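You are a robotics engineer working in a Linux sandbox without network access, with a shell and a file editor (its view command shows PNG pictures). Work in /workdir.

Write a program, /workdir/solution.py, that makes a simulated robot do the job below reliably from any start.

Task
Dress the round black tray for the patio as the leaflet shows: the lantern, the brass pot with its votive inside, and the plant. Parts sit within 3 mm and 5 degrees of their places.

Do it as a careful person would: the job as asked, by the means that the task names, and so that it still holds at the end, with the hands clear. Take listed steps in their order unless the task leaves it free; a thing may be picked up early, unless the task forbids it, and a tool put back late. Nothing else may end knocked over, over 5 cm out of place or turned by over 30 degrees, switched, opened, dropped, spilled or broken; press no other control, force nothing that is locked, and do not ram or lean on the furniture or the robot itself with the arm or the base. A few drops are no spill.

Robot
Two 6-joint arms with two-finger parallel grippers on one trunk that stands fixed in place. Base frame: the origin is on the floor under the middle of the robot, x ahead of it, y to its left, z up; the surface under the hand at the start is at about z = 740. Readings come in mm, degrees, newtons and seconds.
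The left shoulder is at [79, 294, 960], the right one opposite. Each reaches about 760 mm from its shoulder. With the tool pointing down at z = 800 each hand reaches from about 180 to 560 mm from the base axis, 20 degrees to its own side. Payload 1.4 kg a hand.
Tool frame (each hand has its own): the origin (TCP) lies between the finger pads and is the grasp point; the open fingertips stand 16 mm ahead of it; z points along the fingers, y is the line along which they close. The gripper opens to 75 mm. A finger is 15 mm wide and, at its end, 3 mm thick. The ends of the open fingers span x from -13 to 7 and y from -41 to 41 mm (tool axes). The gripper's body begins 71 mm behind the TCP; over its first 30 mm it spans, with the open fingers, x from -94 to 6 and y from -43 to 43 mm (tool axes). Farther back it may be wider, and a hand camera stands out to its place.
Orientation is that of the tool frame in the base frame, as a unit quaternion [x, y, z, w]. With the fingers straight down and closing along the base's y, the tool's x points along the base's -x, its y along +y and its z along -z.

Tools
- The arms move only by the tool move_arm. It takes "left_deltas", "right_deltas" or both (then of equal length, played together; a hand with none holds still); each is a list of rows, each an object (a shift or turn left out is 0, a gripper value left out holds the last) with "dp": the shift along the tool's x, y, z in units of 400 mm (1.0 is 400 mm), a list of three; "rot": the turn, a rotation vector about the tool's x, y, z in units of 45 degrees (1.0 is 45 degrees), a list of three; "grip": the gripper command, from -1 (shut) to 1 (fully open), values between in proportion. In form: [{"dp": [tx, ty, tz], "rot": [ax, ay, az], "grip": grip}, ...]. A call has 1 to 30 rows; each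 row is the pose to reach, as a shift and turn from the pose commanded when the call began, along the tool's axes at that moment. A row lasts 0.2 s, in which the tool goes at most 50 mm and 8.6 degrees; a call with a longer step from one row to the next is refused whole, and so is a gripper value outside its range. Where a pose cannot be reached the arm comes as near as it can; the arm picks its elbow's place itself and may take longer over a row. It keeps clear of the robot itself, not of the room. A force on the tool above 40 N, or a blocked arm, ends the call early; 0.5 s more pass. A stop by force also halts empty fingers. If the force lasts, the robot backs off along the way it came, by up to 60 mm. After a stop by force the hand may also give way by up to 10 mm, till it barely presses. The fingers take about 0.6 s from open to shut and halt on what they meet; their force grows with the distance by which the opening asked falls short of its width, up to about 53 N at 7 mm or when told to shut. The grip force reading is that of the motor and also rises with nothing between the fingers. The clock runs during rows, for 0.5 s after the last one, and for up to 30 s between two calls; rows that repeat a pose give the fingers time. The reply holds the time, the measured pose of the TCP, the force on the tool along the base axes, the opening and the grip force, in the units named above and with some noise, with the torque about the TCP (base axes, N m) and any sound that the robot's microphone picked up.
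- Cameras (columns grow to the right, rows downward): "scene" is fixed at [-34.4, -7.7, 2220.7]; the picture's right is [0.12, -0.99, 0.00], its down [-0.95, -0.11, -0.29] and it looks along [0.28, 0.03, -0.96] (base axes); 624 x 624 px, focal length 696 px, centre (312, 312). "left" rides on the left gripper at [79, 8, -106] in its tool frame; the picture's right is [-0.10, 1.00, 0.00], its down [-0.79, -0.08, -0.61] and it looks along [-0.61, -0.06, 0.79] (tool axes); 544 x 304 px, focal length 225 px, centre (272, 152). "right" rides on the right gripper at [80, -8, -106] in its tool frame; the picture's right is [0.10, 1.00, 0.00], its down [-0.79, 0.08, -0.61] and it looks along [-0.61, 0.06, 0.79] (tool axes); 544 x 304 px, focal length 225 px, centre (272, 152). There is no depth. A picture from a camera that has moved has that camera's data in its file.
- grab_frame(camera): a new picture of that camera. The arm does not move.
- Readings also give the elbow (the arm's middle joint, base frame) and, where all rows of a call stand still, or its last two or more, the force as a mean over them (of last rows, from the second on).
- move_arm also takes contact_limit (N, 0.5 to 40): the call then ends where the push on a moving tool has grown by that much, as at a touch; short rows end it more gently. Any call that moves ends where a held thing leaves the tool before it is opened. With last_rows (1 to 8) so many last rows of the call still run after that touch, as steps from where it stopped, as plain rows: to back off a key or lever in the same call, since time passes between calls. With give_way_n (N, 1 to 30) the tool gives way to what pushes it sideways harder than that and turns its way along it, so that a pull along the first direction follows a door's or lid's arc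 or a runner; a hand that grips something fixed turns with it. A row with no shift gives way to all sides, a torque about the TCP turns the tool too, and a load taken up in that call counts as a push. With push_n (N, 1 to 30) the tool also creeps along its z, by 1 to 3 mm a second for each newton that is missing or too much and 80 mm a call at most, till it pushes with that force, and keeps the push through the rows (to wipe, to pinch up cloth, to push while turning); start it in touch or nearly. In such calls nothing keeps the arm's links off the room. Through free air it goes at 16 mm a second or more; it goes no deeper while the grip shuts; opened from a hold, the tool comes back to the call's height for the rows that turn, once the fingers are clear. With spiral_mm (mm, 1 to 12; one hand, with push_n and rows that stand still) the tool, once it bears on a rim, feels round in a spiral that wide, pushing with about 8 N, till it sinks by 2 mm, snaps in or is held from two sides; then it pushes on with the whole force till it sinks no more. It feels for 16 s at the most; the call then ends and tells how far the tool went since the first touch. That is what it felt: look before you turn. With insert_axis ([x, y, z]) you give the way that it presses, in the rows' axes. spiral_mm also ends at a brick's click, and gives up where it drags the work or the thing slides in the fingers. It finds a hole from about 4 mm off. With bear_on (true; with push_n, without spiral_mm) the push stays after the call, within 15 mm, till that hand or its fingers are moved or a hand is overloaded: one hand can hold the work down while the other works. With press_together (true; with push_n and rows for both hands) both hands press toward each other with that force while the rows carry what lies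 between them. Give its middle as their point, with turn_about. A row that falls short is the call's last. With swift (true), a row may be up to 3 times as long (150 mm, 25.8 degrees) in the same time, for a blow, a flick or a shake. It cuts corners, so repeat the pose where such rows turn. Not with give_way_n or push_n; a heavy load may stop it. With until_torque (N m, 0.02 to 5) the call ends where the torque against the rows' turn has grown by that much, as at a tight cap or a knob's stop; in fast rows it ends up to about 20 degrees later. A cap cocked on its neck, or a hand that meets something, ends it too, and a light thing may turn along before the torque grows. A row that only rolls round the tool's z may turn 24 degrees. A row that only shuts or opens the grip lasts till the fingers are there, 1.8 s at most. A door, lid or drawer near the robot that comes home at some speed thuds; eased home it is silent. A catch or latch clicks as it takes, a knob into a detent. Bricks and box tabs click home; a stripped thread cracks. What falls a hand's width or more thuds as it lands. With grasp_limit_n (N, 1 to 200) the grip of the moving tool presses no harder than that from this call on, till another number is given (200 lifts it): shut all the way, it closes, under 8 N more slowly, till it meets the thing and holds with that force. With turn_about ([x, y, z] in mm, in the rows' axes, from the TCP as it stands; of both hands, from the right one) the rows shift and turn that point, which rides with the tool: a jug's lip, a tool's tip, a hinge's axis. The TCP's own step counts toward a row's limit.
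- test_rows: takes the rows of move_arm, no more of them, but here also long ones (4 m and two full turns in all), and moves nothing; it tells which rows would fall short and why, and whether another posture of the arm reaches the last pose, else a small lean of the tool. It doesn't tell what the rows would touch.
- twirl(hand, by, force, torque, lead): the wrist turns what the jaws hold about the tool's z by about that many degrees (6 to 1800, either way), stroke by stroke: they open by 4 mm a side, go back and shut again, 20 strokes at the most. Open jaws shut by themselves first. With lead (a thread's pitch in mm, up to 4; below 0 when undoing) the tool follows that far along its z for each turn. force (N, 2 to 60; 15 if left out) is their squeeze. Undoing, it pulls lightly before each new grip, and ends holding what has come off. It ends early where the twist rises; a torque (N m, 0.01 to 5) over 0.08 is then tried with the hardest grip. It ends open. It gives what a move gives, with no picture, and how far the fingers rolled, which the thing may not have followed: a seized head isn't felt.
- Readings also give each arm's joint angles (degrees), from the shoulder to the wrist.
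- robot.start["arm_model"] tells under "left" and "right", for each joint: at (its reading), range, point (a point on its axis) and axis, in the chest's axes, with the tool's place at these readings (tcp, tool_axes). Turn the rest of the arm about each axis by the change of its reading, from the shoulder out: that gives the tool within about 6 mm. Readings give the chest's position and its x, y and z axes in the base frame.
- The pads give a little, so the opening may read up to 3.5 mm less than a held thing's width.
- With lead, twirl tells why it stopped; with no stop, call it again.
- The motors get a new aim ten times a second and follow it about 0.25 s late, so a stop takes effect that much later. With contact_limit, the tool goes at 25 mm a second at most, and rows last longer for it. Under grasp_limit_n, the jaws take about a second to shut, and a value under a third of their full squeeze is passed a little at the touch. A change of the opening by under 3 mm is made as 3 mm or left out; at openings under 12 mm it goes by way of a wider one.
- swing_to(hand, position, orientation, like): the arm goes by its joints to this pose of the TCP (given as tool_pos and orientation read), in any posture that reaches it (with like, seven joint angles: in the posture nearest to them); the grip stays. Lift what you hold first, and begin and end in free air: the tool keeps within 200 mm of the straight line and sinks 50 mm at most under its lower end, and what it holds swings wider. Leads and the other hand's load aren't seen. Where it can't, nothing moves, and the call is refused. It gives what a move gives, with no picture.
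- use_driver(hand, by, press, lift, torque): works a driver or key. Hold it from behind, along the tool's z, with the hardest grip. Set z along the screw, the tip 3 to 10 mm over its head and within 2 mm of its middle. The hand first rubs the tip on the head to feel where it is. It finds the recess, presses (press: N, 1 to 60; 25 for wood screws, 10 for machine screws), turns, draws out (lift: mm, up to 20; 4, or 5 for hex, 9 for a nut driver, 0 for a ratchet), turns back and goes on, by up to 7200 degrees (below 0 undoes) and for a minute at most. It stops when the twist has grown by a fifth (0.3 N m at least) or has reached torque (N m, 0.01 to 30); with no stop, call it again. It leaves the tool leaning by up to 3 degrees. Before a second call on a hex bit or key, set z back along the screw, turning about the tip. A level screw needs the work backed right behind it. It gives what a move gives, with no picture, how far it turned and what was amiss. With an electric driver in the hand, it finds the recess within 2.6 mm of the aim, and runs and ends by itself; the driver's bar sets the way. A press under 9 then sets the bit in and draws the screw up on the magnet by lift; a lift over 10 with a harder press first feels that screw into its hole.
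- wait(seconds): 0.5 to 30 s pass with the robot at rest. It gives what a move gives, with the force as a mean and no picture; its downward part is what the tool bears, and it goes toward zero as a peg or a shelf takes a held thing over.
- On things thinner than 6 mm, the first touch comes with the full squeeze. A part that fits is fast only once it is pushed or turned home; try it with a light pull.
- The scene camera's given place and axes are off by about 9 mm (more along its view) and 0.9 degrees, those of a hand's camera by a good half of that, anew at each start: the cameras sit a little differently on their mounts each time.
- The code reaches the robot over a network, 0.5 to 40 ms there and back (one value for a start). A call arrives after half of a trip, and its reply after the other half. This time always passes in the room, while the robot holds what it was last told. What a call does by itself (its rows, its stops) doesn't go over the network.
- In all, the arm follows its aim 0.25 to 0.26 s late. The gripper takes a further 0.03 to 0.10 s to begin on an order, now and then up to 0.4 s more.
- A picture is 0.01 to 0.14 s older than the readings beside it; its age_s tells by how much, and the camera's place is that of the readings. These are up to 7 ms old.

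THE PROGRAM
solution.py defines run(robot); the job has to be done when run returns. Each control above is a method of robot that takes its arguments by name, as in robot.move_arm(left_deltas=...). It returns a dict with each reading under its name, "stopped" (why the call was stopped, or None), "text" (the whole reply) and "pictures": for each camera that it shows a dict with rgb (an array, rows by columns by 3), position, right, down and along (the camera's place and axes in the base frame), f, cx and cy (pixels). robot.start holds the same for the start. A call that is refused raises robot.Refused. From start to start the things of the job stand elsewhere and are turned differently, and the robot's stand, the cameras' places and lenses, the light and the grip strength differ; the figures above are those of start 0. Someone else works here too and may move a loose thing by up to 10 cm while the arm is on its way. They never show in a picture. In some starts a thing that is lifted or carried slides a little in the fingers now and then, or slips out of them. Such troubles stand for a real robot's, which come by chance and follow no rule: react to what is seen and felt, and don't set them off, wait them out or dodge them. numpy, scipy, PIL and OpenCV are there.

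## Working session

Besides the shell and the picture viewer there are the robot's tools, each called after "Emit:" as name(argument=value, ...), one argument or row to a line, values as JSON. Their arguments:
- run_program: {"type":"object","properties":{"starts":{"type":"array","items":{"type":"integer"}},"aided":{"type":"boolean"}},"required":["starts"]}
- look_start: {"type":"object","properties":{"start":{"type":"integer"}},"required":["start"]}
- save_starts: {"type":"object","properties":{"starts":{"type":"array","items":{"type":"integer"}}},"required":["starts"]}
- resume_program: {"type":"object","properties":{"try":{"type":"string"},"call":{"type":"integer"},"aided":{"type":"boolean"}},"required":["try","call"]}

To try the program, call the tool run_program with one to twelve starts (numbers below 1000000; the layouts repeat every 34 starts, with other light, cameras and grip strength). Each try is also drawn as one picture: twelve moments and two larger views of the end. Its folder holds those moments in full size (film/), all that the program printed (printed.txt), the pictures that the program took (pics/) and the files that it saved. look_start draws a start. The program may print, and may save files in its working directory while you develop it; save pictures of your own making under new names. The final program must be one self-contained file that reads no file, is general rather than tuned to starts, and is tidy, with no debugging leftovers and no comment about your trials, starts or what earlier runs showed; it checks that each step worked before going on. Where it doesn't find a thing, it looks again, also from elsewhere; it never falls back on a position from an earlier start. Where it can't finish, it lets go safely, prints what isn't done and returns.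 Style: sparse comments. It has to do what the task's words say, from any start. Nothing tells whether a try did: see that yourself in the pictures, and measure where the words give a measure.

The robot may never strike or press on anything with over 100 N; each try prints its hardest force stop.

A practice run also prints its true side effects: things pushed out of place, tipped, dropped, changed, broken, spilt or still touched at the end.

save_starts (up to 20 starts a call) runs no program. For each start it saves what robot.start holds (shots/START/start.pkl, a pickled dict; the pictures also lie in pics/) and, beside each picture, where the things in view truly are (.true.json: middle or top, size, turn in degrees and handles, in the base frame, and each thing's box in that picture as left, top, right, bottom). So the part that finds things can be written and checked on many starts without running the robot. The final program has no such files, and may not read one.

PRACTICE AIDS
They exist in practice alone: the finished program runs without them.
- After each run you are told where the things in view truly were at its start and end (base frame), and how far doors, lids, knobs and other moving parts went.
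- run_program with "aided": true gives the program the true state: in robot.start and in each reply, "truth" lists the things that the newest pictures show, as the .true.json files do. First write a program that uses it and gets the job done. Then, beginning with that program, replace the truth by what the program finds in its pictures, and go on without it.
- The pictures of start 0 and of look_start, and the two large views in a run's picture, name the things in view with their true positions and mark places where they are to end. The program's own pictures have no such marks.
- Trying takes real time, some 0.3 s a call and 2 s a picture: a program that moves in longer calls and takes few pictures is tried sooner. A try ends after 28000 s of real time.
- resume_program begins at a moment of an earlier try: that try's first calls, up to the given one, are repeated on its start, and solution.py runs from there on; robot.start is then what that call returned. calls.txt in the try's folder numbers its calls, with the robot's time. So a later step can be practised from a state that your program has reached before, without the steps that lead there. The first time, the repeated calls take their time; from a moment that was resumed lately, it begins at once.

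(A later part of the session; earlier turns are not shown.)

```bash
cd /workdir && cat src/a_geom.py src/b_shapes.py src/c_arm.py
```

```text
"""Dress the patio tray as its leaflet shows.

Both arms calibrate themselves from their hand cameras while they work: one Kalman filter holds
the arms' errors and the poses of all parts, and is fed by the parts' outlines in the pictures.
Lengths are in mm, angles in radians, poses are 4 x 4 matrices.
"""
import functools
import itertools

import cv2
import numpy as np
from scipy.linalg import block_diag
from scipy.spatial.transform import Rotation

RAD = np.pi / 180
TABLE = 740.
X, Y, Z = 0, 1, 2
UP = np.array([0, 0, 1.])
norm = np.linalg.norm


class Trouble(Exception):
    """A step did not work out."""


# ---------------------------------------------------------------- poses

def spin(axis, angle):
    angle = np.asarray(angle, float)
    i, j = (axis + 1) % 3, (axis + 2) % 3
    T = np.tile(np.eye(4), angle.shape + (1, 1))
    T[..., i, i] = T[..., j, j] = np.cos(angle)
    T[..., j, i] = np.sin(angle)
    T[..., i, j] = -T[..., j, i]
    return T


def shift(x=0., y=0., z=0.):
    p = np.stack(np.broadcast_arrays(x, y, z), -1)
    T = np.tile(np.eye(4), p.shape[:-1] + (1, 1))
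    T[..., :3, 3] = p
    return T


def pose(R, p):
    T = np.tile(np.eye(4), np.broadcast_shapes(np.shape(R)[:-2], np.shape(p)[:-1]) + (1, 1))
    T[..., :3, :3], T[..., :3, 3] = R, p
    return T


def inverse(T):
    R = T[..., :3, :3].swapaxes(-1, -2)
    return pose(R, -(R @ T[..., :3, 3:])[..., 0])


def carry(T, points):
    return points @ T[..., :3, :3].swapaxes(-1, -2) + T[..., None, :3, 3]


def turn(vector):
    return Rotation.from_rotvec(vector).as_matrix()


def nudged(T, step):
    """T shifted and turned about its own origin, along its parent's axes."""
    step = np.asarray(step, float)
    return pose(turn(step[..., 3:]) @ T[..., :3, :3], T[..., :3, 3] + step[..., :3])


def gap(A, B):
    """The step that nudges B to A."""
    R = A[:3, :3] @ B[:3, :3].T
    return np.r_[A[:3, 3] - B[:3, 3], Rotation.from_matrix(R).as_rotvec()]


def along(axis, origin):
    """A pose whose z is this axis, with its y level."""
    return shift(*origin) @ spin(Z, np.arctan2(axis[Y], axis[X])) @ spin(Y, np.arccos(np.clip(axis[Z], -1, 1)))


def lever(offset):
    """Maps a step about one point to the same step about a point this far from it."""
    M = np.eye(6)
    M[:3, 3:] = np.cross(np.eye(3), offset).T
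    return M


def both(R):
    return block_diag(R[:3, :3], R[:3, :3])


def unit(v):
    return v / np.maximum(norm(v, axis=-1, keepdims=True), 1e-9)


def wrap(angle, period=2 * np.pi):
    return (angle + period / 2) % period - period / 2


def sigmas(mm, degrees):
    return np.r_[np.broadcast_to(mm, 3), np.broadcast_to(degrees, 3) * RAD]


def grid(*axes):
    return [a.ravel() for a in np.meshgrid(*axes, indexing='ij')]


# ---------------------------------------------------------------- kinematics

OFFSET, UPPER, FORE, WRIST, CRANK = 20., 264., 252.24, 74., 13.76 * RAD
TCP = np.array([44., 0., 166.3])
LOW = np.array([-130, -84, 7, -85.5, -85.5, -115]) * RAD
HIGH = np.array([130, 114, 171, 85.5, 85.5, 115]) * RAD
STRETCHED = 29 * RAD


def chain(shoulder, q):
    """The tool's pose, and a point on and the axis of each joint."""
    swing = spin(Z, q[..., 0])
    out, side, up = (swing[..., :3, k] for k in range(3))
    pitch = q[..., 1] + q[..., 2] + q[..., 3]
    points = [shoulder + 0 * out, shoulder + OFFSET * out]
    for length, a in ((UPPER, q[..., 1]), (FORE, q[..., 1] + q[..., 2] - CRANK), (WRIST, pitch)):
        points.append(points[-1] + length * (out * np.sin(a)[..., None] + up * np.cos(a)[..., None]))
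    link = swing @ spin(Y, pitch)
    T = link @ spin(X, -q[..., 4]) @ spin(Z, q[..., 5])
    T[..., :3, 3] = points[-1] + T[..., :3, :3] @ TCP
    axes = [up, side, side, side, -link[..., :3, 0], T[..., :3, 2]]
    return T, np.stack(points + points[-1:], -2), np.stack(axes, -2)


def joints_for(shoulder, T):
    """Joint angles for tool poses; NaN where they are too far."""
    w = T[..., :3, 3] - T[..., :3, :3] @ TCP - shoulder
    swing = np.arctan2(w[..., Y], w[..., X])
    M = spin(Z, -swing) @ T
    pitch = np.arctan2(M[..., 0, 2], M[..., 2, 2]) % (2 * np.pi)
    u = np.hypot(w[..., X], w[..., Y]) - OFFSET - WRIST * np.sin(pitch)
    v = w[..., Z] - WRIST * np.cos(pitch)
    c = (u * u + v * v - UPPER ** 2 - FORE ** 2) / (2 * UPPER * FORE)
    bend = np.arccos(np.where(abs(c) <= 1, c, np.nan))
    lift = np.arctan2(u, v) - np.arctan2(FORE * np.sin(bend), UPPER + FORE * c)
    return np.stack([swing, lift, bend + CRANK, pitch - lift - bend - CRANK,
                     np.arcsin(np.clip(M[..., 1, 2], -1, 1)), np.arctan2(M[..., 1, 0], M[..., 1, 1])], -1)


def within(q, spare=0.):
    return ((q > LOW + spare) & (q < HIGH - spare) & (q[..., 2:3] > STRETCHED + spare)).all(-1)


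def load_lever(points, axes, spot):
    """Torque at each joint (N m) from one kilogram at this spot."""
    return (np.cross(spot[..., None, :] - points, [0, 0, -9.8e-3]) * axes).sum(-1)


def own_weight(points, axes):
    p = [points[..., k, :] for k in range(5)]
    lumps = ((1.2, (p[1] + p[2]) / 2, 2), (1., (p[2] + p[3]) / 2, 3), (.5, p[3], 3), (.9, p[4] + 60 * axes[..., 5, :], 5))
    return sum(kg * load_lever(points, axes, spot) * (np.arange(6) < last) for kg, spot, last in lumps)


class Belief:
    """The joint covariance of all that is estimated. Each owner takes its corrections by nudge()."""

    def __init__(self):
        self.P = np.zeros((0, 0))
        self.owners = []

    def add(self, owner, sigma):
        self.owners.append(owner)
        self.P = block_diag(self.P, np.diag(np.square(sigma)))
        return np.arange(len(self.P) - len(sigma), len(self.P))

    def reset(self, index, sigma):
        self.P[index] = self.P[:, index] = 0
        self.loosen(index, sigma)

    def loosen(self, index, sigma):
        self.P[index, index] += np.square(sigma)

    def remap(self, index, J):
        self.P[index] = J @ self.P
        self.P[:, index] = self.P @ J.T

    def fuse(self, measure, H):
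        """measure() gives what is still unexplained and its Jacobian; H is its information."""
        total = np.zeros(len(self.P))
        for _ in range(3):
            left, J = measure()
            PJ = self.P @ J.T
            gain = PJ @ np.linalg.solve(np.eye(len(H)) + H @ J @ PJ, H)
            step = gain @ (left + J @ total) - total
            total += step
            for owner in self.owners:
                owner.nudge(step[owner.index])
        self.P -= gain @ PJ.T
        self.P = (self.P + self.P.T) / 2


# ---------------------------------------------------------------- shapes

FOCAL, CENTRE, WIDTH, HEIGHT = 224.7, np.array([271.5, 151.5]), 544, 304
TINTS = np.float32([[1, -.5, -.5], [-1, -.5, -.7], [.5, -.5, 1], [.15, 0, 1], [0, 1, -.6], [0, -1, .1], [0, 0, 0]])
PALE, DARK, BRASS, GOLD, PINK, GREEN, ANY = range(7)
ALL, NEAR, FAR = 0, 1, -1
IN, OUT, EITHER = 1, -1, 0


class Shape:
    """A profile, revolved about z or drawn out along y, and the edges that show in a picture.

    rings: radius, height, tint, the side that has the tint, the arc that shows[, centre x, y].
    Of several radii and heights, the outermost forms the edge.
    walls: radius and height at both ends, tint. lines: two ends, tint; the tint lies to the left.
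    paint: radius, height and colour. fades: a tint that is lost in the hand's shadow.
    give: how far it may be brushed. waist: the height that it rests on when it lies on its side.
    """
    PAD, CELL = 40., .5

    def __init__(self, profile, rings=(), walls=(), lines=(), depth=None, paint=(), kg=0.,
                 tip=False, give=0., fades=None, waist=None):
        self.profile = np.array(profile, float)
        self.rings, self.walls, self.lines, self.depth, self.paint, self.kg = rings, walls, lines, depth, paint, kg
        self.tip, self.give, self.fades = tip, give, fades
        self.radius, self.height = abs(self.profile[:, 0]).max(), self.profile[:, 1].max()
        self.span = np.sqrt(self.radius ** 2 + self.height ** 2 / 4 + (depth or 0) ** 2 / 4)
        self.on_side = waist and shift(z=self.radius) @ spin(Y, np.pi / 2) @ shift(z=-waist)
        self.corner = np.array([-self.radius, 0]) - self.PAD
        cells = ((np.array([self.radius, self.height]) + self.PAD - self.corner) / self.CELL).astype(int)
        solid = np.zeros(cells[::-1] + 1, np.uint8)
        for side in (1,) if depth else (1, -1):
            cv2.fillPoly(solid, [np.int32(np.round((self.profile * [side, 1] - self.corner) / self.CELL))], 1)
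        self.field = (cv2.distanceTransform(1 - solid, cv2.DIST_L2, 5)
                      - cv2.distanceTransform(solid, cv2.DIST_L2, 5) + solid) * self.CELL
        if depth:
            self.skin = np.array([(x, y, z) for x, z in subdivide(self.profile, 40) for y in np.linspace(-depth / 2, depth / 2, 15)])
        else:
            hull = cv2.convexHull(np.float32(np.vstack([self.profile, self.profile * [0, 1]])))[:, 0]
            rim = subdivide(self.profile if self.profile[1, 0] < 5 else np.vstack([hull, hull[:1]]), 22)
            self.skin = np.vstack([circle(r, z, np.linspace(0, 2 * np.pi, int(r / 3) + 4)[1:]) for r, z in rim if r > 2])

    def distance(self, p):
        across = p[..., X] if self.depth else np.hypot(p[..., X], p[..., Y])
        u, v = (across - self.corner[0]) / self.CELL + .5, (p[..., Z] - self.corner[1]) / self.CELL + .5
        i, j = np.clip(u, 0, self.field.shape[1] - 1), np.clip(v, 0, self.field.shape[0] - 1)
        d = self.field[j.astype(int), i.astype(int)] + .7 * self.CELL * np.maximum(abs(u - i), abs(v - j))
        return np.maximum(d, abs(p[..., Y]) - self.depth / 2) if self.depth else d

    def edges(self, T, plain=False):
        """Points, directions, tints and sides of the edges that face a camera; T is the pose it sees."""
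        eye = inverse(T)[:3, 3]
        bearing, rows = np.arctan2(eye[Y], eye[X]), []

        def count(length, middle, most):
            return int(np.clip(length * FOCAL / norm(eye - middle) / 3, 4, most))

        def add(points, way, tint, side):
            rows.append(np.c_[points, way + 0 * points, np.tile([tint, side], (len(points), 1))])

        for r, z, tint, side, arc, *centre in self.rings:
            if plain and centre:
                continue
            r, z, middle = np.atleast_1d(r), np.atleast_1d(z), np.r_[centre or (0, 0), 0]
            a = bearing + np.linspace(0, 2 * np.pi, max(10, count(2 * np.pi * r[0], middle + [0, 0, z[0]], 140)), endpoint=False)
            out = circle(1, 0, a)
            sight = unit(eye - middle - circle(r[0], z[0], a))
            up = np.sign(sight[0, Z])
            facing = up * (sight * out).sum(1)
            k = (np.outer(up * sight[:, Z], r) - np.outer(facing, z)).argmax(1)
            keep = (abs(sight[:, Z]) > .2) & (arc * facing >= 0)
            add((middle + circle(r[k], z[k], a))[keep], np.cross([0, 0, up], out[keep]), tint, side)
        for r0, z0, r1, z1, tint in self.walls:
            aside = np.hypot(eye[X], eye[Y])
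            if aside > 1.5 * max(r0, r1):
                length = np.hypot(r1 - r0, z1 - z0) * aside / norm(eye - [0, 0, z1])
                f = np.linspace(0, 1, count(length, [0, 0, z1], 30))[:, None]
                for side in (1, -1):
                    a = bearing + side * np.arccos(r0 / aside)
                    ends = circle(r0, z0, a), circle(r1, z1, a)
                    add(ends[0] + f * (ends[1] - ends[0]), side * unit(ends[1] - ends[0]), tint, IN)
                if self.tip:
                    across = circle(1, 0, bearing + np.pi / 2)
                    down, a = np.cross(across, unit(eye)), np.linspace(-1.1, 1.1, 6)[:, None]
                    down *= -np.sign(down[Z])
                    add([0, 0, r0] + r0 * (down * np.cos(a) + across * np.sin(a)), across * np.cos(a) - down * np.sin(a), tint, IN)
        for a, b, tint in self.lines:
            a, b = np.array(a, float), np.array(b, float)
            n = count(norm(b - a), (a + b) / 2, 40)
            add(a + (np.arange(n)[:, None] + .5) / n * (b - a), unit(b - a), tint, IN)
        return np.vstack(rows)

    def sketch(self, eye):
        """A few of the edges, as seen from a point of its own frame."""
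        edges = self.edges(shift(*-eye), True)
        edges = edges[~self.hides(edges[:, :3], eye, 2., -.8)]
        return edges[::len(edges) // 40 + 1]

    def hides(self, points, eye, start, skin):
        """Which of these points, given in its own frame, it hides from the eye."""
        sight = unit(eye - points)
        middle = [0, 0, self.height / 2] - points
        nearest = (middle * sight).sum(1)
        hidden = (norm(middle - nearest[:, None] * sight, axis=1) < self.span) & (nearest > -self.span)
        if hidden.any():
            t = np.maximum(nearest[hidden] - self.span, start)[:, None] + np.arange(0, 2 * self.span, max(1.5, 2 * skin))
            inside = self.distance(points[hidden, None] + sight[hidden, None] * t[..., None]) < skin
            hidden[hidden] = (inside & (t < norm(eye - points[hidden], axis=1)[:, None])).any(1)
        return hidden


def circle(r, z, a):
    return np.stack([r * np.cos(a), r * np.sin(a), z + 0 * a], -1)


def subdivide(points, step):
    points = np.asarray(points, float)
    parts = [np.linspace(a, b, int(norm(b - a) / step) + 1, endpoint=False) for a, b in zip(points, points[1:])]
    return np.vstack(parts + [points[-1:]])


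def outline(corners, tint):
    return [(a, b, tint) for a, b in zip(corners, corners[1:])]


HOLES = circle(34.6, 78.1, (45 + 90 * np.arange(4)) * RAD)
SOCKETS = circle(56.6, 40., (45 + 90 * np.arange(4)) * RAD)
FINGER = np.array([[-42, 0, -37.9], [-16.7, 0, 1.6], [-4.5, 0, 15.4], [5.7, 0, 15.3], [7.2, 2.1, 14.1],
                   [9.3, 5.7, -15.4], [12.5, 18.1, -53.8], [17.4, 15.1, -63.2]])
OPEN = 75.
LEAVES = 101.

SHAPES = {
    'tray': Shape(
        [(0, 0), (159.5, 0), (161, 19.5), (157.5, 19.5), (156, 6), (0, 6)],
        [(160.7, 18, DARK, IN, FAR), (159, 3.5, DARK, IN, NEAR), (155, 8.3, PALE, IN, FAR)],
        paint=[(130, 6, 'black'), (60, 6, 'black')]),
    'lantern base': Shape(
        [(0, 0), (56, 0), (59.5, 4), (59.5, 15.5), (56.2, 15.5), (56.2, 7), (28.2, 7), (28.2, 27.5), (25.3, 27.5), (25.3, 7), (0, 7)],
        [(59.25, 15.3, PALE, IN, ALL), (56.2, 15.1, PALE, OUT, FAR), (28.1, 27.3, PALE, IN, ALL), (25.4, 27.3, PALE, OUT, ALL)],
        paint=[(52, 10, 'white'), (35, 10, 'white'), (4, 20, 'white')], kg=.17),
    'candle': Shape(
        [(0, 0), (23, 0), (23, 79.5), (4, 78), (3, 90), (0, 90)],
        [(22.4, 79.5, PALE, IN, FAR), (22.9, 1.3, PALE, IN, NEAR)], [(23, 6, 23, 76, PALE), (3.8, 81, 2.4, 88, GOLD)],
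        paint=[(14, 79, 'cream'), (14, 40, 'cream'), (14, 5, 'cream')], kg=.08, fades=PALE, waist=40),
    'sleeve': Shape(
        [(48.2, 0), (54, 0), (54, 149.5), (48.2, 149.5), (48.2, 0)],
        [(54.1, 148.8, PALE, IN, ALL), (48.2, 149.4, PALE, OUT, ALL), (53.8, .9, PALE, IN, NEAR)], [(54, 5, 54, 145, PALE)],
        paint=[(51, 149, 'white')], kg=.36, waist=75),
    'lantern lid': Shape(
        [(0, 0), (47, 0), (47, 6), (55, 6), (55, 10.5), (41, 15), (40, 21), (9, 25), (11, 27), (11, 42.5), (0, 42.5)],
        [(55.3, 10.2, PALE, IN, ALL), (40.9, 20.9, PALE, IN, NEAR), (41.2, 16.4, PALE, OUT, NEAR),
         (11.8, 41.2, PALE, OUT, FAR), (10.9, 25.9, PALE, OUT, NEAR)],
        paint=[(48, 12, 'white'), (30, 22, 'white'), (5, 42, 'black')], kg=.13),
    'pot': Shape(
        [(0, 0), (42, 0), (52, 16), (52.5, 61.5), (48.6, 61.5), (48.6, 20), (41, 4.5), (23, 4.5), (23, 12), (21, 12), (21, 4.5), (0, 4.5)],
        [(52.3, 61.3, BRASS, IN, ALL), (49, 61.1, BRASS, OUT, ALL), (41.2, 5, BRASS, IN, FAR),
         (22.3, 12.2, BRASS, OUT, FAR), (20, 5, BRASS, IN, FAR)],
        [(52.2, 20, 52.3, 58, BRASS)], paint=[(46, 60, 'brass'), (25, 30, 'brass')], kg=.2, waist=34),
    'votive': Shape(
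        [(0, 0), (20, 0), (20, 43.5), (17.5, 43.5), (17.5, 37), (0, 37)],
        [(19.8, 43, PINK, IN, FAR), (17.8, 37.3, GREEN, IN, FAR), (17.6, 43, GREEN, IN, NEAR), (19.5, .8, PINK, IN, NEAR)],
        [(20, 4, 20, 40, PINK)], paint=[(18.5, 42, 'pink'), (7, 40, 'cream')], kg=.05, fades=PINK, waist=22),
    'pot lid': Shape(
        [(0, 0), (47.5, 0), (47.5, 5), (52.3, 5), (52.3, 9.5), (40, 19), (30, 23), (5, 28), (8.3, 32), (8.3, 44), (0, 44.5)],
        [((52.1, 47, 40, 30), (9.5, 14.6, 19.6, 23), GOLD, IN, ALL), ((8.6, 8.6, 7.9, 6.3), (31.4, 42.7, 44.4, 45.2), ANY, EITHER, ALL)],
        paint=[(45, 12, 'brass'), (22, 22, 'brass')], kg=.1),
    'planter': Shape(
        [(0, 0), (53, 0), (56.3, 97), (51.1, 97), (51.1, 77.5), (0, 77.5)],
        [(56.6, 96.7, PALE, IN, ALL), (51.1, 96.6, PALE, OUT, ALL)]
        + [(r, z, PALE, side, ALL, x, y) for x, y, z in HOLES for r, side in ((7.05, IN), (4.05, OUT))],
        paint=[(53.8, 97, 'white'), (12, 80, 'moss')], kg=.4, waist=49),
    'sprig': Shape(
        [(0, 0), (3.5, 2), (3.5, 62), (17, 72), (22, 90), (22, 118), (12, 136), (0, 138)],
        walls=[(3.5, 5, 3.5, 55, GREEN)], kg=.02, tip=True, give=4, waist=LEAVES),
    'block': Shape(
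        [(-55, 0), (55, 0), (55, 40), (-55, 40)], depth=110,
        lines=outline([(55, 55, 40), (-55, 55, 40), (-55, -55, 40), (55, -55, 40), (55, 55, 40)], PALE),
        rings=[(4.3, z, PALE, OUT, ALL, x, y) for x, y, z in SOCKETS],
        paint=[(48, 40, 'white'), (20, 40, 'white')]),
    'leaflet': Shape(
        [(0, 0), (193, 0), (193, 2), (6, 2), (48, 80), (134, 110), (134, 265)], depth=420,
        lines=outline([(80, 210, 158), (0, 210, 1), (0, -210, 1), (80, -210, 158)], PALE)),
    'hand': Shape(
        [(0, 0), (9, 0), (9, 9)],
        lines=outline((FINGER + [0, OPEN / 2, 0])[::-1], DARK) + outline((FINGER + [0, OPEN / 2, 0]) * [1, -1, 1], DARK)),
}


# ---------------------------------------------------------------- arms

MOUNTS = {'left': (-28.441, -31.367, 91.766), 'right': (-30.581, -27.72, 81.083)}
ZERO, WOBBLE, LASH, FLEX, FOOT, LENS = (slice(6 * k, 6 * k + 6) for k in range(6))
WOBBLE_SIZE = np.array([.06, .06, .07, .12, .12, .1]) * RAD
STIFFNESS = np.array([80., 80, 80, 10, 10, 10])
FINGER_CUTS = ((16, -4.5, 6, 2.5), (9, -10, 7.5, 3), (1, -17, 8, 3.8), (-8, -23, 9, 5), (-17, -29, 9.5, 6.3),
               (-28, -36, 10.5, 10), (-40, -48, 11.5, 14), (-52, -68, 12.5, 18), (-62, -94, 14, 18))
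FINGER_DOTS = np.array([(x, y, z) for z, back, front, thick in FINGER_CUTS
                        for x in np.linspace(back, front, int((front - back) / 22) + 2) for y in (0, thick)])
BODY_BALLS = np.array([(x, y, -76, 15) for x in (-76, -44, -8) for y in (-30, 0, 30)]
                      + [(-44, 0, z, 33) for z in (-100, -130, -160, -185)] + [(-80, 0, -100, 16)]
                      + [(x, 0, -118, 10) for x in (5, 25, 45, 62)] + [(85, 0, -115, 26)], float)


def hand_dots(opening):
    finger = FINGER_DOTS + [0, opening / 2, 0]
    return np.vstack([BODY_BALLS[:, :3], finger, finger * [1, -1, 1]])


class Friction:
    """Learns how far each joint's command has to lead the joint."""

    def __init__(self):
        self.x = np.r_[np.zeros(6), .33, .45, .3, 1, 1, 1, 0, -.03, -.04, 0, -.5, 0, 0, .125, .16, .35, .1, 0, 0]
        self.P = np.diag(np.r_[[.12] * 6, .08, [.15] * 5, 0, .02, .02, .2, .3, 0, 0, .025, .025, .2, .2, 0, 0] ** 2)

    @staticmethod
    def terms(way, torque, per_kg):
        diagonal = [np.eye(6) * v[..., None] for v in (1 + 0 * way, way, torque, way * abs(torque))]
        return np.concatenate(diagonal + [-(per_kg / STIFFNESS / RAD)[..., None]], -1)

    def expect_load(self, kg):
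        self.x[-1] = kg
        self.P[-1] = self.P[:, -1] = 0
        self.P[-1, -1] = (kg / 4) ** 2

    def learn(self, terms, lead, travel):
        self.P[:6, :6] += np.diag(np.full(6, .02 ** 2 + .07 ** 2 * min(travel, 1)))
        noise = .17 ** 2 + (lead - terms @ self.x) ** 2 / 6
        gain = self.P @ terms.T @ np.linalg.inv(terms @ self.P @ terms.T + np.diag(noise))
        self.x += gain @ (lead - terms @ self.x)
        self.P -= gain @ terms @ self.P


class Arm:
    """One arm: where it truly is, and moves that make up for its friction."""

    def __init__(self, job, name):
        self.job, self.name, self.side = job, name, 1 if name == 'left' else -1
        self.shoulder = np.array([60., 300. * self.side, 960.])
        self.error = np.zeros(36)
        self.error[LASH] = np.array([-.17, -.07, -.03, -.07, -.09, -.08]) * RAD
        self.error[FLEX] = np.array([0, .07, .05, .7, 1., 0]) * RAD
        self.error[FOOT] = sigmas((9, 0, -3), (0, -1, 0))
        self.index = job.belief.add(self, np.r_[
            np.array([.8, .8, .8, 2.5, 1.5, 1.5]) * RAD, WOBBLE_SIZE, np.full(6, .05 * RAD),
            np.array([0, .06, .08, .3, .4, 0]) * RAD, sigmas((7, 2, 3), (.4, .6, 0)), sigmas((4.5, 3, 6), .45)])
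        start = job.robot.start
        self.q = self.command = self.reading(start)
        self.width, self.opening = start[name + '_width'], OPEN
        camera = np.r_[start['pictures'][name]['position'], 1]
        self.mount = pose(turn(np.array(MOUNTS[name]) * RAD), (inverse(chain(self.shoulder, self.q)[0]) @ camera)[:3])
        self.lash = np.zeros(6)
        self.friction = Friction()
        self.held = self.hold = None
        self.hand_looks = 0

    def nudge(self, step):
        self.error += step

    def reading(self, reply):
        a, s = reply[self.name + '_joint angles'], -self.side
        q = np.array([s * a[0], a[1], a[3], a[4], s * (90 - a[5]), s * a[6]]) * RAD
        T, points, axes = chain(self.shoulder, q)
        J = np.cross(axes, T[:3, 3] - points).T
        return q + J.T @ np.linalg.solve(J @ J.T + 30 ** 2 * 20 * np.eye(3), reply[self.name + '_tool_pos'] - T[:3, 3])

    def torques(self, q):
        T, points, axes = chain(self.shoulder, q)
        spot = self.held.T @ [0, 0, self.held.shape.height / 2, 1] if self.held else np.array([0, 0, 0, 1.])
        per_kg = load_lever(points, axes, (T @ spot)[..., :3])
        return own_weight(points, axes) + (self.held.shape.kg if self.held else 0) * per_kg, per_kg

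    def slack(self, q, lash):
        e = self.error
        return e[ZERO] + e[WOBBLE] + e[LASH] * lash + e[FLEX] * self.torques(q)[0]

    def footing(self):
        return nudged(shift(*self.shoulder), self.error[FOOT]) @ shift(*-self.shoulder)

    def links(self, q, lash=0.):
        T, points, axes = chain(self.shoulder, q + self.slack(q, lash))
        foot = self.footing()
        return foot @ T, carry(foot, points), axes @ foot[:3, :3].T

    def balls(self, q, opening):
        """Centres and radii of balls that cover the links and the hand, and the tool's pose."""
        T, points, axes = self.links(q)
        links = [points[..., k, :] * (1 - f) + points[..., k + 1, :] * f
                 for k, steps in ((1, (.45, .7)), (2, (0, .2, .4, .6, .8)), (3, (0,))) for f in steps]
        links.append(points[..., 4, :] + 55 * axes[..., 4, :])
        radii = np.r_[np.full(len(links) - 1, 46.), 38, BODY_BALLS[:, 3], np.zeros(2 * len(FINGER_DOTS))]
        return np.concatenate([np.stack(links, -2), carry(T, hand_dots(opening))], -2), radii, T

    def tool(self):
        return self.links(self.q, self.lash)[0]

    def lens(self):
        return nudged(self.mount, self.error[LENS])

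    def camera(self):
        return self.tool() @ self.lens()

    def solve(self, T, lash=0.):
        """The readings at which the tool truly has these poses."""
        bent = joints_for(self.shoulder, inverse(self.footing()) @ T)
        return bent - self.slack(bent - self.slack(bent, lash), lash)

    def jacobian(self, spot, with_lens=False):
        """How a spot that rides on the tool, or on the camera, depends on all estimates."""
        T, points, axes = self.links(self.q, self.lash)
        joints = np.c_[np.cross(axes, spot - points), axes].T
        lens = lever(spot - (T @ self.lens())[:3, 3]) @ both(T) * with_lens
        J = np.zeros((6, len(self.job.belief.P)))
        J[:, self.index] = np.hstack([joints, joints, joints * self.lash, joints * self.torques(self.q)[0],
                                      lever(spot - points[0]), lens])
        return J

    def moved(self, q, via=()):
        """Follows the play in the joints to a new reading, and lets the local calibration fade."""
        for step in np.diff([self.q, *via, q], axis=0):
            self.lash = np.clip(self.lash + step / (.2 * RAD), -1, 1)
        keep = np.exp(-norm(q - self.q) / (35 * RAD))
        P, index = self.job.belief.P, self.index[WOBBLE]
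        P[index] *= keep
        P[:, index] *= keep
        self.job.belief.loosen(index, WOBBLE_SIZE * np.sqrt(1 - keep ** 2))
        self.error[WOBBLE] *= keep
        self.q = q

    def send(self, commands, opening=None, **limits):
        """Plays joint commands, one to a row. False if the robot cut them short."""
        if opening is not None:
            self.opening = opening
        commands = np.clip(commands, LOW - 2.2 * RAD, HIGH + 2.2 * RAD)
        for first in range(0, len(commands), 30):
            part = commands[first:first + 30]
            steps = inverse(chain(self.shoulder, self.command)[0]) @ chain(self.shoulder, part)[0]
            turns = Rotation.from_matrix(steps[:, :3, :3]).as_rotvec() / (45 * RAD)
            rows = [{'dp': (T[:3, 3] / 400).tolist(), 'rot': w.tolist(), 'grip': 2 * self.opening / OPEN - 1}
                    for T, w in zip(steps, turns)]
            try:
                self.reply = self.job.robot.move_arm(**{self.name + '_deltas': rows}, **limits)
            except self.job.robot.Refused as refusal:
                raise Trouble(f'a move of the {self.name} arm was refused') from refusal
            self.command, self.width = part[-1], self.reply[self.name + '_width']
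            short = any('out of reach' in key for key in self.reply)
            if short or self.reply['stopped']:
                dbg('CUT', self.name, self.reply['stopped'], [k for k in self.reply if 'reach' in k])
                for arm in self.job.arms if self.reply['stopped'] else [self]:
                    arm.command = arm.reading(self.reply)
                return False
        return True

    def play(self, path, opening=None, touching=False, hold=1):
        """Follows joint readings, one to a row, with the commands leading by the friction."""
        path = np.vstack([self.q, path])
        steps = np.diff(path, axis=0)
        way = np.sign(steps) * (abs(steps).sum(0) > .08 * RAD)
        way = np.vstack([way[:1], way])
        for k in range(1, len(way)):
            way[k] = np.where(abs(steps[k - 1]) > .003 * RAD, way[k], way[k - 1])
        commands = path + Friction.terms(way, *self.torques(path)) @ self.friction.x * RAD
        rows = [self.command]
        for u in commands:
            size = gap(*chain(self.shoulder, np.array([u, rows[-1]]))[0])
            n = int(max(norm(size[:3]) / 46, norm(size[3:]) / (8 * RAD))) + 1
            rows.extend(np.linspace(rows[-1], u, n + 1)[1:])
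        done = self.send(rows[1:] + rows[-1:] * hold, opening)
        q = self.reading(self.reply)
        run = np.where(np.logical_and.accumulate((way[1:] == way[-1])[::-1])[::-1], steps, 0).sum(0)
        ran = way[-1] * (run + q - path[-1]) > .15 * RAD
        self.moved(q, [q - run - q + path[-1]] if done and len(steps) > 1 and (abs(run - steps.sum(0)) > .1 * RAD).any() else ())
        if not done:
            raise Trouble(f'the {self.name} arm was stopped')
        if not touching:
            terms = Friction.terms(way[-1], *self.torques(q))
            self.friction.learn(terms[ran], (self.command - q)[ran] / RAD, norm(path[-1] - path[0]))
        dbg('play', self.name[0], len(rows), 'q', q / RAD, 'err', (q - path[-1]) / RAD, 'way', way[-1].astype(int), level=2)

    def travel(self, legs, speed=40., opening=None, touching=False):
        """Runs along legs of closely spaced joint readings, easing in and out of each."""
        path = []
        for leg in legs:
            T = chain(self.shoulder, leg)[0]
            length = np.maximum(norm(np.diff(T[:, :3, 3], axis=0), axis=1), norm(np.diff(leg, axis=0), axis=1) * 330)
            way = np.r_[0, np.cumsum(length + 1e-9)]
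            pace = np.minimum(np.arange(int(way[-1] / speed) + 3) + 1, 3.)
            f = np.cumsum(np.minimum(pace, pace[::-1]))
            path.append(np.column_stack([np.interp(f / f[-1] * way[-1], way, joint) for joint in leg.T]))
        self.play(np.vstack(path), opening, touching)

    def glide(self, goal, speed=2.5, touching=False):
        """A slow straight move that ends as exactly at a tool pose as the joints allow."""
        start, end = self.tool(), self.solve(goal, self.lash)
        end = self.solve(goal, np.clip(self.lash + (end - self.q) / (.2 * RAD), -1, 1))
        step = gap(goal, start)
        f = np.linspace(0, 1, int(np.clip(max(norm(step[:3]), 200 * norm(step[3:])) / speed, 3, 26)) + 1)[:, None]
        path = self.solve(nudged(start, f * step))
        if not np.isfinite(path).all() or not within(end, -2 * RAD):
            raise Trouble(f'the {self.name} arm cannot reach that far')
        self.play((path + (1 - f) * (self.q - path[0]) + f * (end - path[-1]))[1:], touching=touching)

    def grips(self):
        return self.hold.least < self.width < self.hold.width + 9

    def grip(self, opening, newtons=200):
        """Sets the fingers, with the joints relaxed to the middle of their friction."""
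        rest = self.q + Friction.terms(np.zeros(6), *self.torques(self.q)) @ self.friction.x * RAD
        done = self.send(np.linspace(self.command, rest, 3)[[1, 2, 2, 2, 2, 2]], opening, grasp_limit_n=newtons)
        for _ in range(8 * (opening == 0)):
            before = self.width
            done = done and self.send(np.array([rest] * 3))
            if before - self.width < .4:
                break
        self.moved(self.reading(self.reply))
        if not done:
            raise Trouble(f'the {self.name} hand was stopped')
```

```bash
cd /workdir && cat src/d_vision.py
```

```text
# ---------------------------------------------------------------- seeing

WOOD = np.array([.56, .44, .31])


class Thing:
    """A thing and its pose: in the room, or in the tool frame of the arm that holds it."""

    def __init__(self, belief, name):
        self.belief, self.name, self.shape = belief, name, SHAPES[name]
        self.index = belief.add(self, np.zeros(6))
        self.T = self.holder = None
        self.missed, self.shaded = 0, False

    def nudge(self, step):
        if self.T is not None:
            self.T = nudged(self.T, step)

    def put(self, T, sigma):
        self.T, self.holder, self.missed, self.shaded = T, None, 0, False
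        self.belief.reset(self.index, sigma)

    def pose(self):
        return self.holder.tool() @ self.T if self.holder else self.T

    def spot(self):
        return self.pose()[:3, 3]

    def middle(self):
        return (self.pose() @ [0, 0, self.shape.height / 2, 1])[:3]

    def tilt(self):
        return np.arccos(np.clip(self.pose()[Z, Z], -1, 1))

    def jacobian(self):
        J = self.holder.jacobian(self.spot()) if self.holder else np.zeros((6, len(self.belief.P)))
        J[:, self.index] = both(self.holder.tool()) if self.holder else np.eye(6)
        return J

    def spread(self, mm, degrees, about=None):
        """The covariance of a shift and a turn about some point, along the room's axes. Fingers leave little play across them."""
        root = np.diag(sigmas(mm, degrees))
        if self.holder:
            tool = self.holder.tool()
            root, about = both(tool) * [1, .4, 1, .6, 1, .6] @ both(tool).T @ root, tool[:3, 3]
        root = lever(np.zeros(3) if about is None else self.spot() - about) @ root
        return root @ root.T

    def loosen(self, mm, degrees=0., about=None):
        axes = both(self.holder.tool()) if self.holder else np.eye(6)
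        self.belief.P[np.ix_(self.index, self.index)] += axes.T @ self.spread(mm, degrees, about) @ axes

    def hand_to(self, arm):
        """From now on it rides with this arm, or with None stands in the room."""
        T, J = self.pose(), self.jacobian()
        if arm:
            J = both(arm.tool()).T @ (J - arm.jacobian(T[:3, 3]))
            T = inverse(arm.tool()) @ T
            arm.held = self
            arm.friction.expect_load(self.shape.kg)
        elif self.holder:
            self.holder.held = None
            self.holder.friction.expect_load(0)
        self.belief.remap(self.index, J)
        self.T, self.holder = T, arm


def pixels(points):
    return points[..., :2] / np.maximum(points[..., 2:], 1.) * FOCAL + CENTRE


def sample(image, uv, how=cv2.INTER_LINEAR):
    count = uv.size // 2
    flat = np.zeros((count // 256 + 1, 256, 2), np.float32)
    flat.reshape(-1, 2)[:count] = uv.reshape(-1, 2)
    return cv2.remap(image, flat, None, how).reshape(flat.size // 2, -1)[:count].reshape(uv.shape[:-1] + image.shape[2:])


class Fit:
    """A pose in the camera frame, its information matrix and how well its edges matched."""

    def __init__(self, T, H, count, match):
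        self.T, self.H, self.count, self.match = T, H, count, match


class View:
    """One picture from a hand camera."""

    def __init__(self, rgb, arm):
        self.arm, self.rgb = arm, rgb
        self.lab = cv2.GaussianBlur(cv2.cvtColor(np.float32(rgb) / 255, cv2.COLOR_RGB2Lab), (0, 0), .7)
        self.free = np.ones((HEIGHT, WIDTH), np.uint8)
        self.depth = np.full((HEIGHT, WIDTH), 1e4, np.float32)
        self.fits = {}
        self.camera = arm.camera()

    def mask_hand(self):
        T, half = inverse(self.arm.lens()), self.arm.width / 2
        finger = np.vstack([FINGER, [[-60, 0, -60], [12, 0, -63]]]) + [0, half, 0]
        rail = np.array([[x, y, z] for x, z in ((12, -61), (17, -64), (12, -100), (-60, -100)) for y in (-half - 20, half + 20)])
        for points in (finger[[0, 1, 2, 3, 4, 5, 9, 8]], finger[[0, 5, 6, 7, 9, 8]], rail):
            for side in (1, -1):
                cv2.fillConvexPoly(self.free, cv2.convexHull(np.int32(pixels(carry(T, points * [1, side, 1])) + .5)), 0)
        self.free = cv2.erode(self.free, np.ones((7, 7), np.uint8), borderValue=0)
        self.depth *= self.free

    def mask_arm(self, arm):
        """Notes what the other arm hides."""
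        centres, radii, _ = arm.balls(arm.q, arm.width)
        centres = carry(inverse(self.camera), centres)
        for centre, radius in zip(centres, radii):
            if radius and centre[Z] > max(radius, .5 * norm(centre)):
                size = int(1.15 * radius * FOCAL * norm(centre) / centre[Z] ** 2)
                disc = cv2.circle(np.zeros_like(self.free), np.int32(pixels(centre)).tolist(), size, 1, -1) > 0
                self.depth[disc] = np.minimum(self.depth[disc], centre[Z])
        for finger in np.split(centres[radii == 0], 2):
            if (finger[:, Z] > .3 * norm(finger, axis=1)).all():
                patch = cv2.fillConvexPoly(np.zeros_like(self.free), cv2.convexHull(np.int32(pixels(finger))), 1) > 0
                self.depth[patch] = np.minimum(self.depth[patch], finger[:, Z].mean())

    def shows(self, points):
        return (points[..., Z] > 25) & (points[..., Z] < sample(self.depth, pixels(points), cv2.INTER_NEAREST))

    def slope(self, tint, blur, masked):
        """The direction in which a tint grows, faded out where it hardly does."""
        image = cv2.GaussianBlur(self.lab if tint == ANY else self.lab @ TINTS[tint], (0, 0), blur)
        g = np.stack([cv2.Sobel(image, cv2.CV_32F, 1, 0), cv2.Sobel(image, cv2.CV_32F, 0, 1)], -1) * (blur + .5) / 8
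        if tint == ANY:
            g = np.take_along_axis(g, (g * g).sum(3).argmax(2)[..., None, None], 2)[:, :, 0]
        return g / np.sqrt((g * g).sum(2, keepdims=True) + 3) * (self.free[..., None] if masked else 1)

    def score(self, edges, poses, blur):
        """How well the edges lie on the picture's, and how much of them shows, for each of many poses."""
        if len(poses) > 600:
            return np.hstack([self.score(edges, some, blur) for some in np.array_split(poses, len(poses) // 600 + 1)])
        points = carry(poses, edges[:, :3])
        uv = pixels(points)
        way = unit(pixels(carry(poses, edges[:, :3] + .2 * edges[:, 3:6])) - uv)
        total = np.zeros(uv.shape[:-1])
        for tint in np.unique(edges[:, 6]).astype(int):
            k = edges[:, 6] == tint
            g = sample(self.slope(tint, blur, not self.free.all()), uv[:, k])
            fit = g[..., 0] * way[:, k, 1] - g[..., 1] * way[:, k, 0]
            total[:, k] = np.where(edges[k, 7] == EITHER, abs(fit), fit * edges[k, 7])
        shown = self.shows(points)
        return np.array([(np.maximum(total * total * total, -.2) * shown).mean(1), shown.mean(1)])

    def visible(self, shape, T, others=(), shaded=False):
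        edges = shape.edges(T)
        edges[shaded & (edges[:, 6] == shape.fades), 6:] = ANY, EITHER
        if len(edges):
            edges = edges[self.shows(carry(T, edges[:, :3]))]
        if len(edges) and shape is not SHAPES['hand']:
            edges = edges[~shape.hides(edges[:, :3], inverse(T)[:3, 3], 2., -.8)]
        for other, there in others:
            if len(edges):
                back = inverse(there)
                edges = edges[~other.hides(carry(back @ T, edges[:, :3]), back[:3, 3], 4., 1.5)]
        return edges

    def linear(self, edges, T):
        """Each edge point's pixel, its normal there, and how a step of the pose moves it along that."""
        points = carry(T, edges[:, :3])
        uv = pixels(points)
        way = unit(pixels(carry(T, edges[:, :3] + .2 * edges[:, 3:6])) - uv)
        normal = np.c_[way[:, 1], -way[:, 0]]
        g = np.c_[normal, -(normal * points[:, :2]).sum(1) / points[:, Z]] * FOCAL / points[:, 2:]
        return uv, normal, np.c_[g, np.cross(points - T[:3, 3], g)]

    def offsets(self, edges, uv, normal, reach):
        """How far along its normal each edge point lies from the picture's edge, and that edge's strength."""
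        s = np.arange(-reach - 1, reach + 1.1, .5)
        lab = sample(self.lab, uv[:, None] + normal[:, None] * s[:, None], cv2.INTER_CUBIC)
        change, s = lab[:, 2:] - lab[:, :-2], s[2:-2]
        size = norm(change, axis=2)
        wanted = (change * TINTS[edges[:, 6].astype(int), None]).sum(2)
        wanted = np.where(edges[:, 7:] == EITHER, size, np.minimum(size, 3 * wanted * edges[:, 7:]))[:, 1:-1]
        a, b, c = size[:, :-2], size[:, 1:-1], size[:, 2:]
        peaks = np.where((b >= a) & (b >= c), np.maximum(wanted, 0), 0)
        k = np.arange(len(uv)), (np.sqrt(peaks) * np.exp(-(s / reach) ** 2)).argmax(1)
        fine = .25 * (a - c)[k] / np.minimum((a - 2 * b + c)[k], -1e-6)
        return s[k[1]] + np.clip(fine, -.5, .5), peaks[k]

    def search(self, edges, T, S, spread):
        """The best of many poses drawn from the covariance S, which is worth so many pixels."""
        random = np.random.default_rng(0)
        edges = edges[::max(1, len(edges) // 110)]
        values, axes = np.linalg.eigh(S)
        root, best, scale = axes * np.sqrt(np.maximum(values, 0)), np.zeros(6), 1.
        while spread * scale > .5:
            blur = float(np.clip(np.round(spread * scale / 4), .5, 4))
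            draws = best + scale * random.normal(size=(int(np.clip(250 * spread * scale, 300, 4000)), 6))
            draws[0] = best
            score = self.score(edges, nudged(T, draws @ root.T), blur)[0]
            best, scale = draws[(score - .003 * (draws ** 2).sum(1)).argmax()], scale * .35
        return nudged(T, root @ best)

    def fit(self, shape, T, S, others=(), shaded=False):
        """Lays a shape's edges on the picture's, starting from the pose T with the covariance S."""
        edges, start = self.visible(shape, T, others, shaded), T
        if len(edges) < 14:
            return None
        G = self.linear(edges, T)[2]
        spread = np.percentile(np.sqrt(((G @ S) * G).sum(1)), 80)
        if spread > 1:
            T = self.search(edges, T, S, spread)
            edges = self.visible(shape, T, others, shaded)
            if len(edges) < 14:
                return None
        for reach in (3, 2.5, 2, 2, 2):
            uv, normal, G = self.linear(edges, T)
            d, strength = self.offsets(edges, uv, normal, reach)
            weight = np.clip((strength - .8) / 4, 0, 1) / (1 + (d / (.28 * reach)) ** 2) ** 1.5 / .45 ** 2
            swell = edges[:, 7] * weight
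            pull, total = G.T @ swell, abs(swell).sum() + 1 / (1. if shape.tip else .15) ** 2
            H = G.T @ (G * weight[:, None]) - np.outer(pull, pull) / total
            b = G.T @ (weight * d) - pull * (swell @ d) / total
            off = gap(T, start)
            step = S @ np.linalg.solve(np.eye(6) + H @ S, b + H @ off) - off
            T, b = nudged(T, step), b - H @ step
        rest = np.linalg.solve(H + np.diag(sigmas(30, 20) ** -2), b)
        fit = Fit(T, H, len(edges), np.mean((abs(d) < .9) & (strength > 1.8)))
        fit.rest, fit.edges = rest, edges
        fit.d, fit.weight, fit.G = d, weight, G  # dbg
        return fit

    def colours(self, wood):
        """Masks of the parts' colours, with the light's cast taken out by the table's colour."""
        h, s, v = cv2.split(cv2.cvtColor(cv2.GaussianBlur(np.float32(self.rgb), (0, 0), .8) * np.float32(WOOD / wood), cv2.COLOR_RGB2HSV))
        masks = {'black': (v < .42) & (s < .3), 'white': (v > .38) & (s < .22),
                 'cream': (v > .42) & (s > .09) & (s < .36) & (h > 36) & (h < 70),
                 'brass': (h > 24) & (h < 62) & ((s > .62) | (h > 43) & (s > .35)),
                 'pink': ((h > 320) | (h < 24)) & (s > .14),
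                 'moss': (h > 54) & (h < 115) & (s > .15) & (v < .55)}
        return {name: np.uint8(mask) * self.free for name, mask in masks.items()}
```

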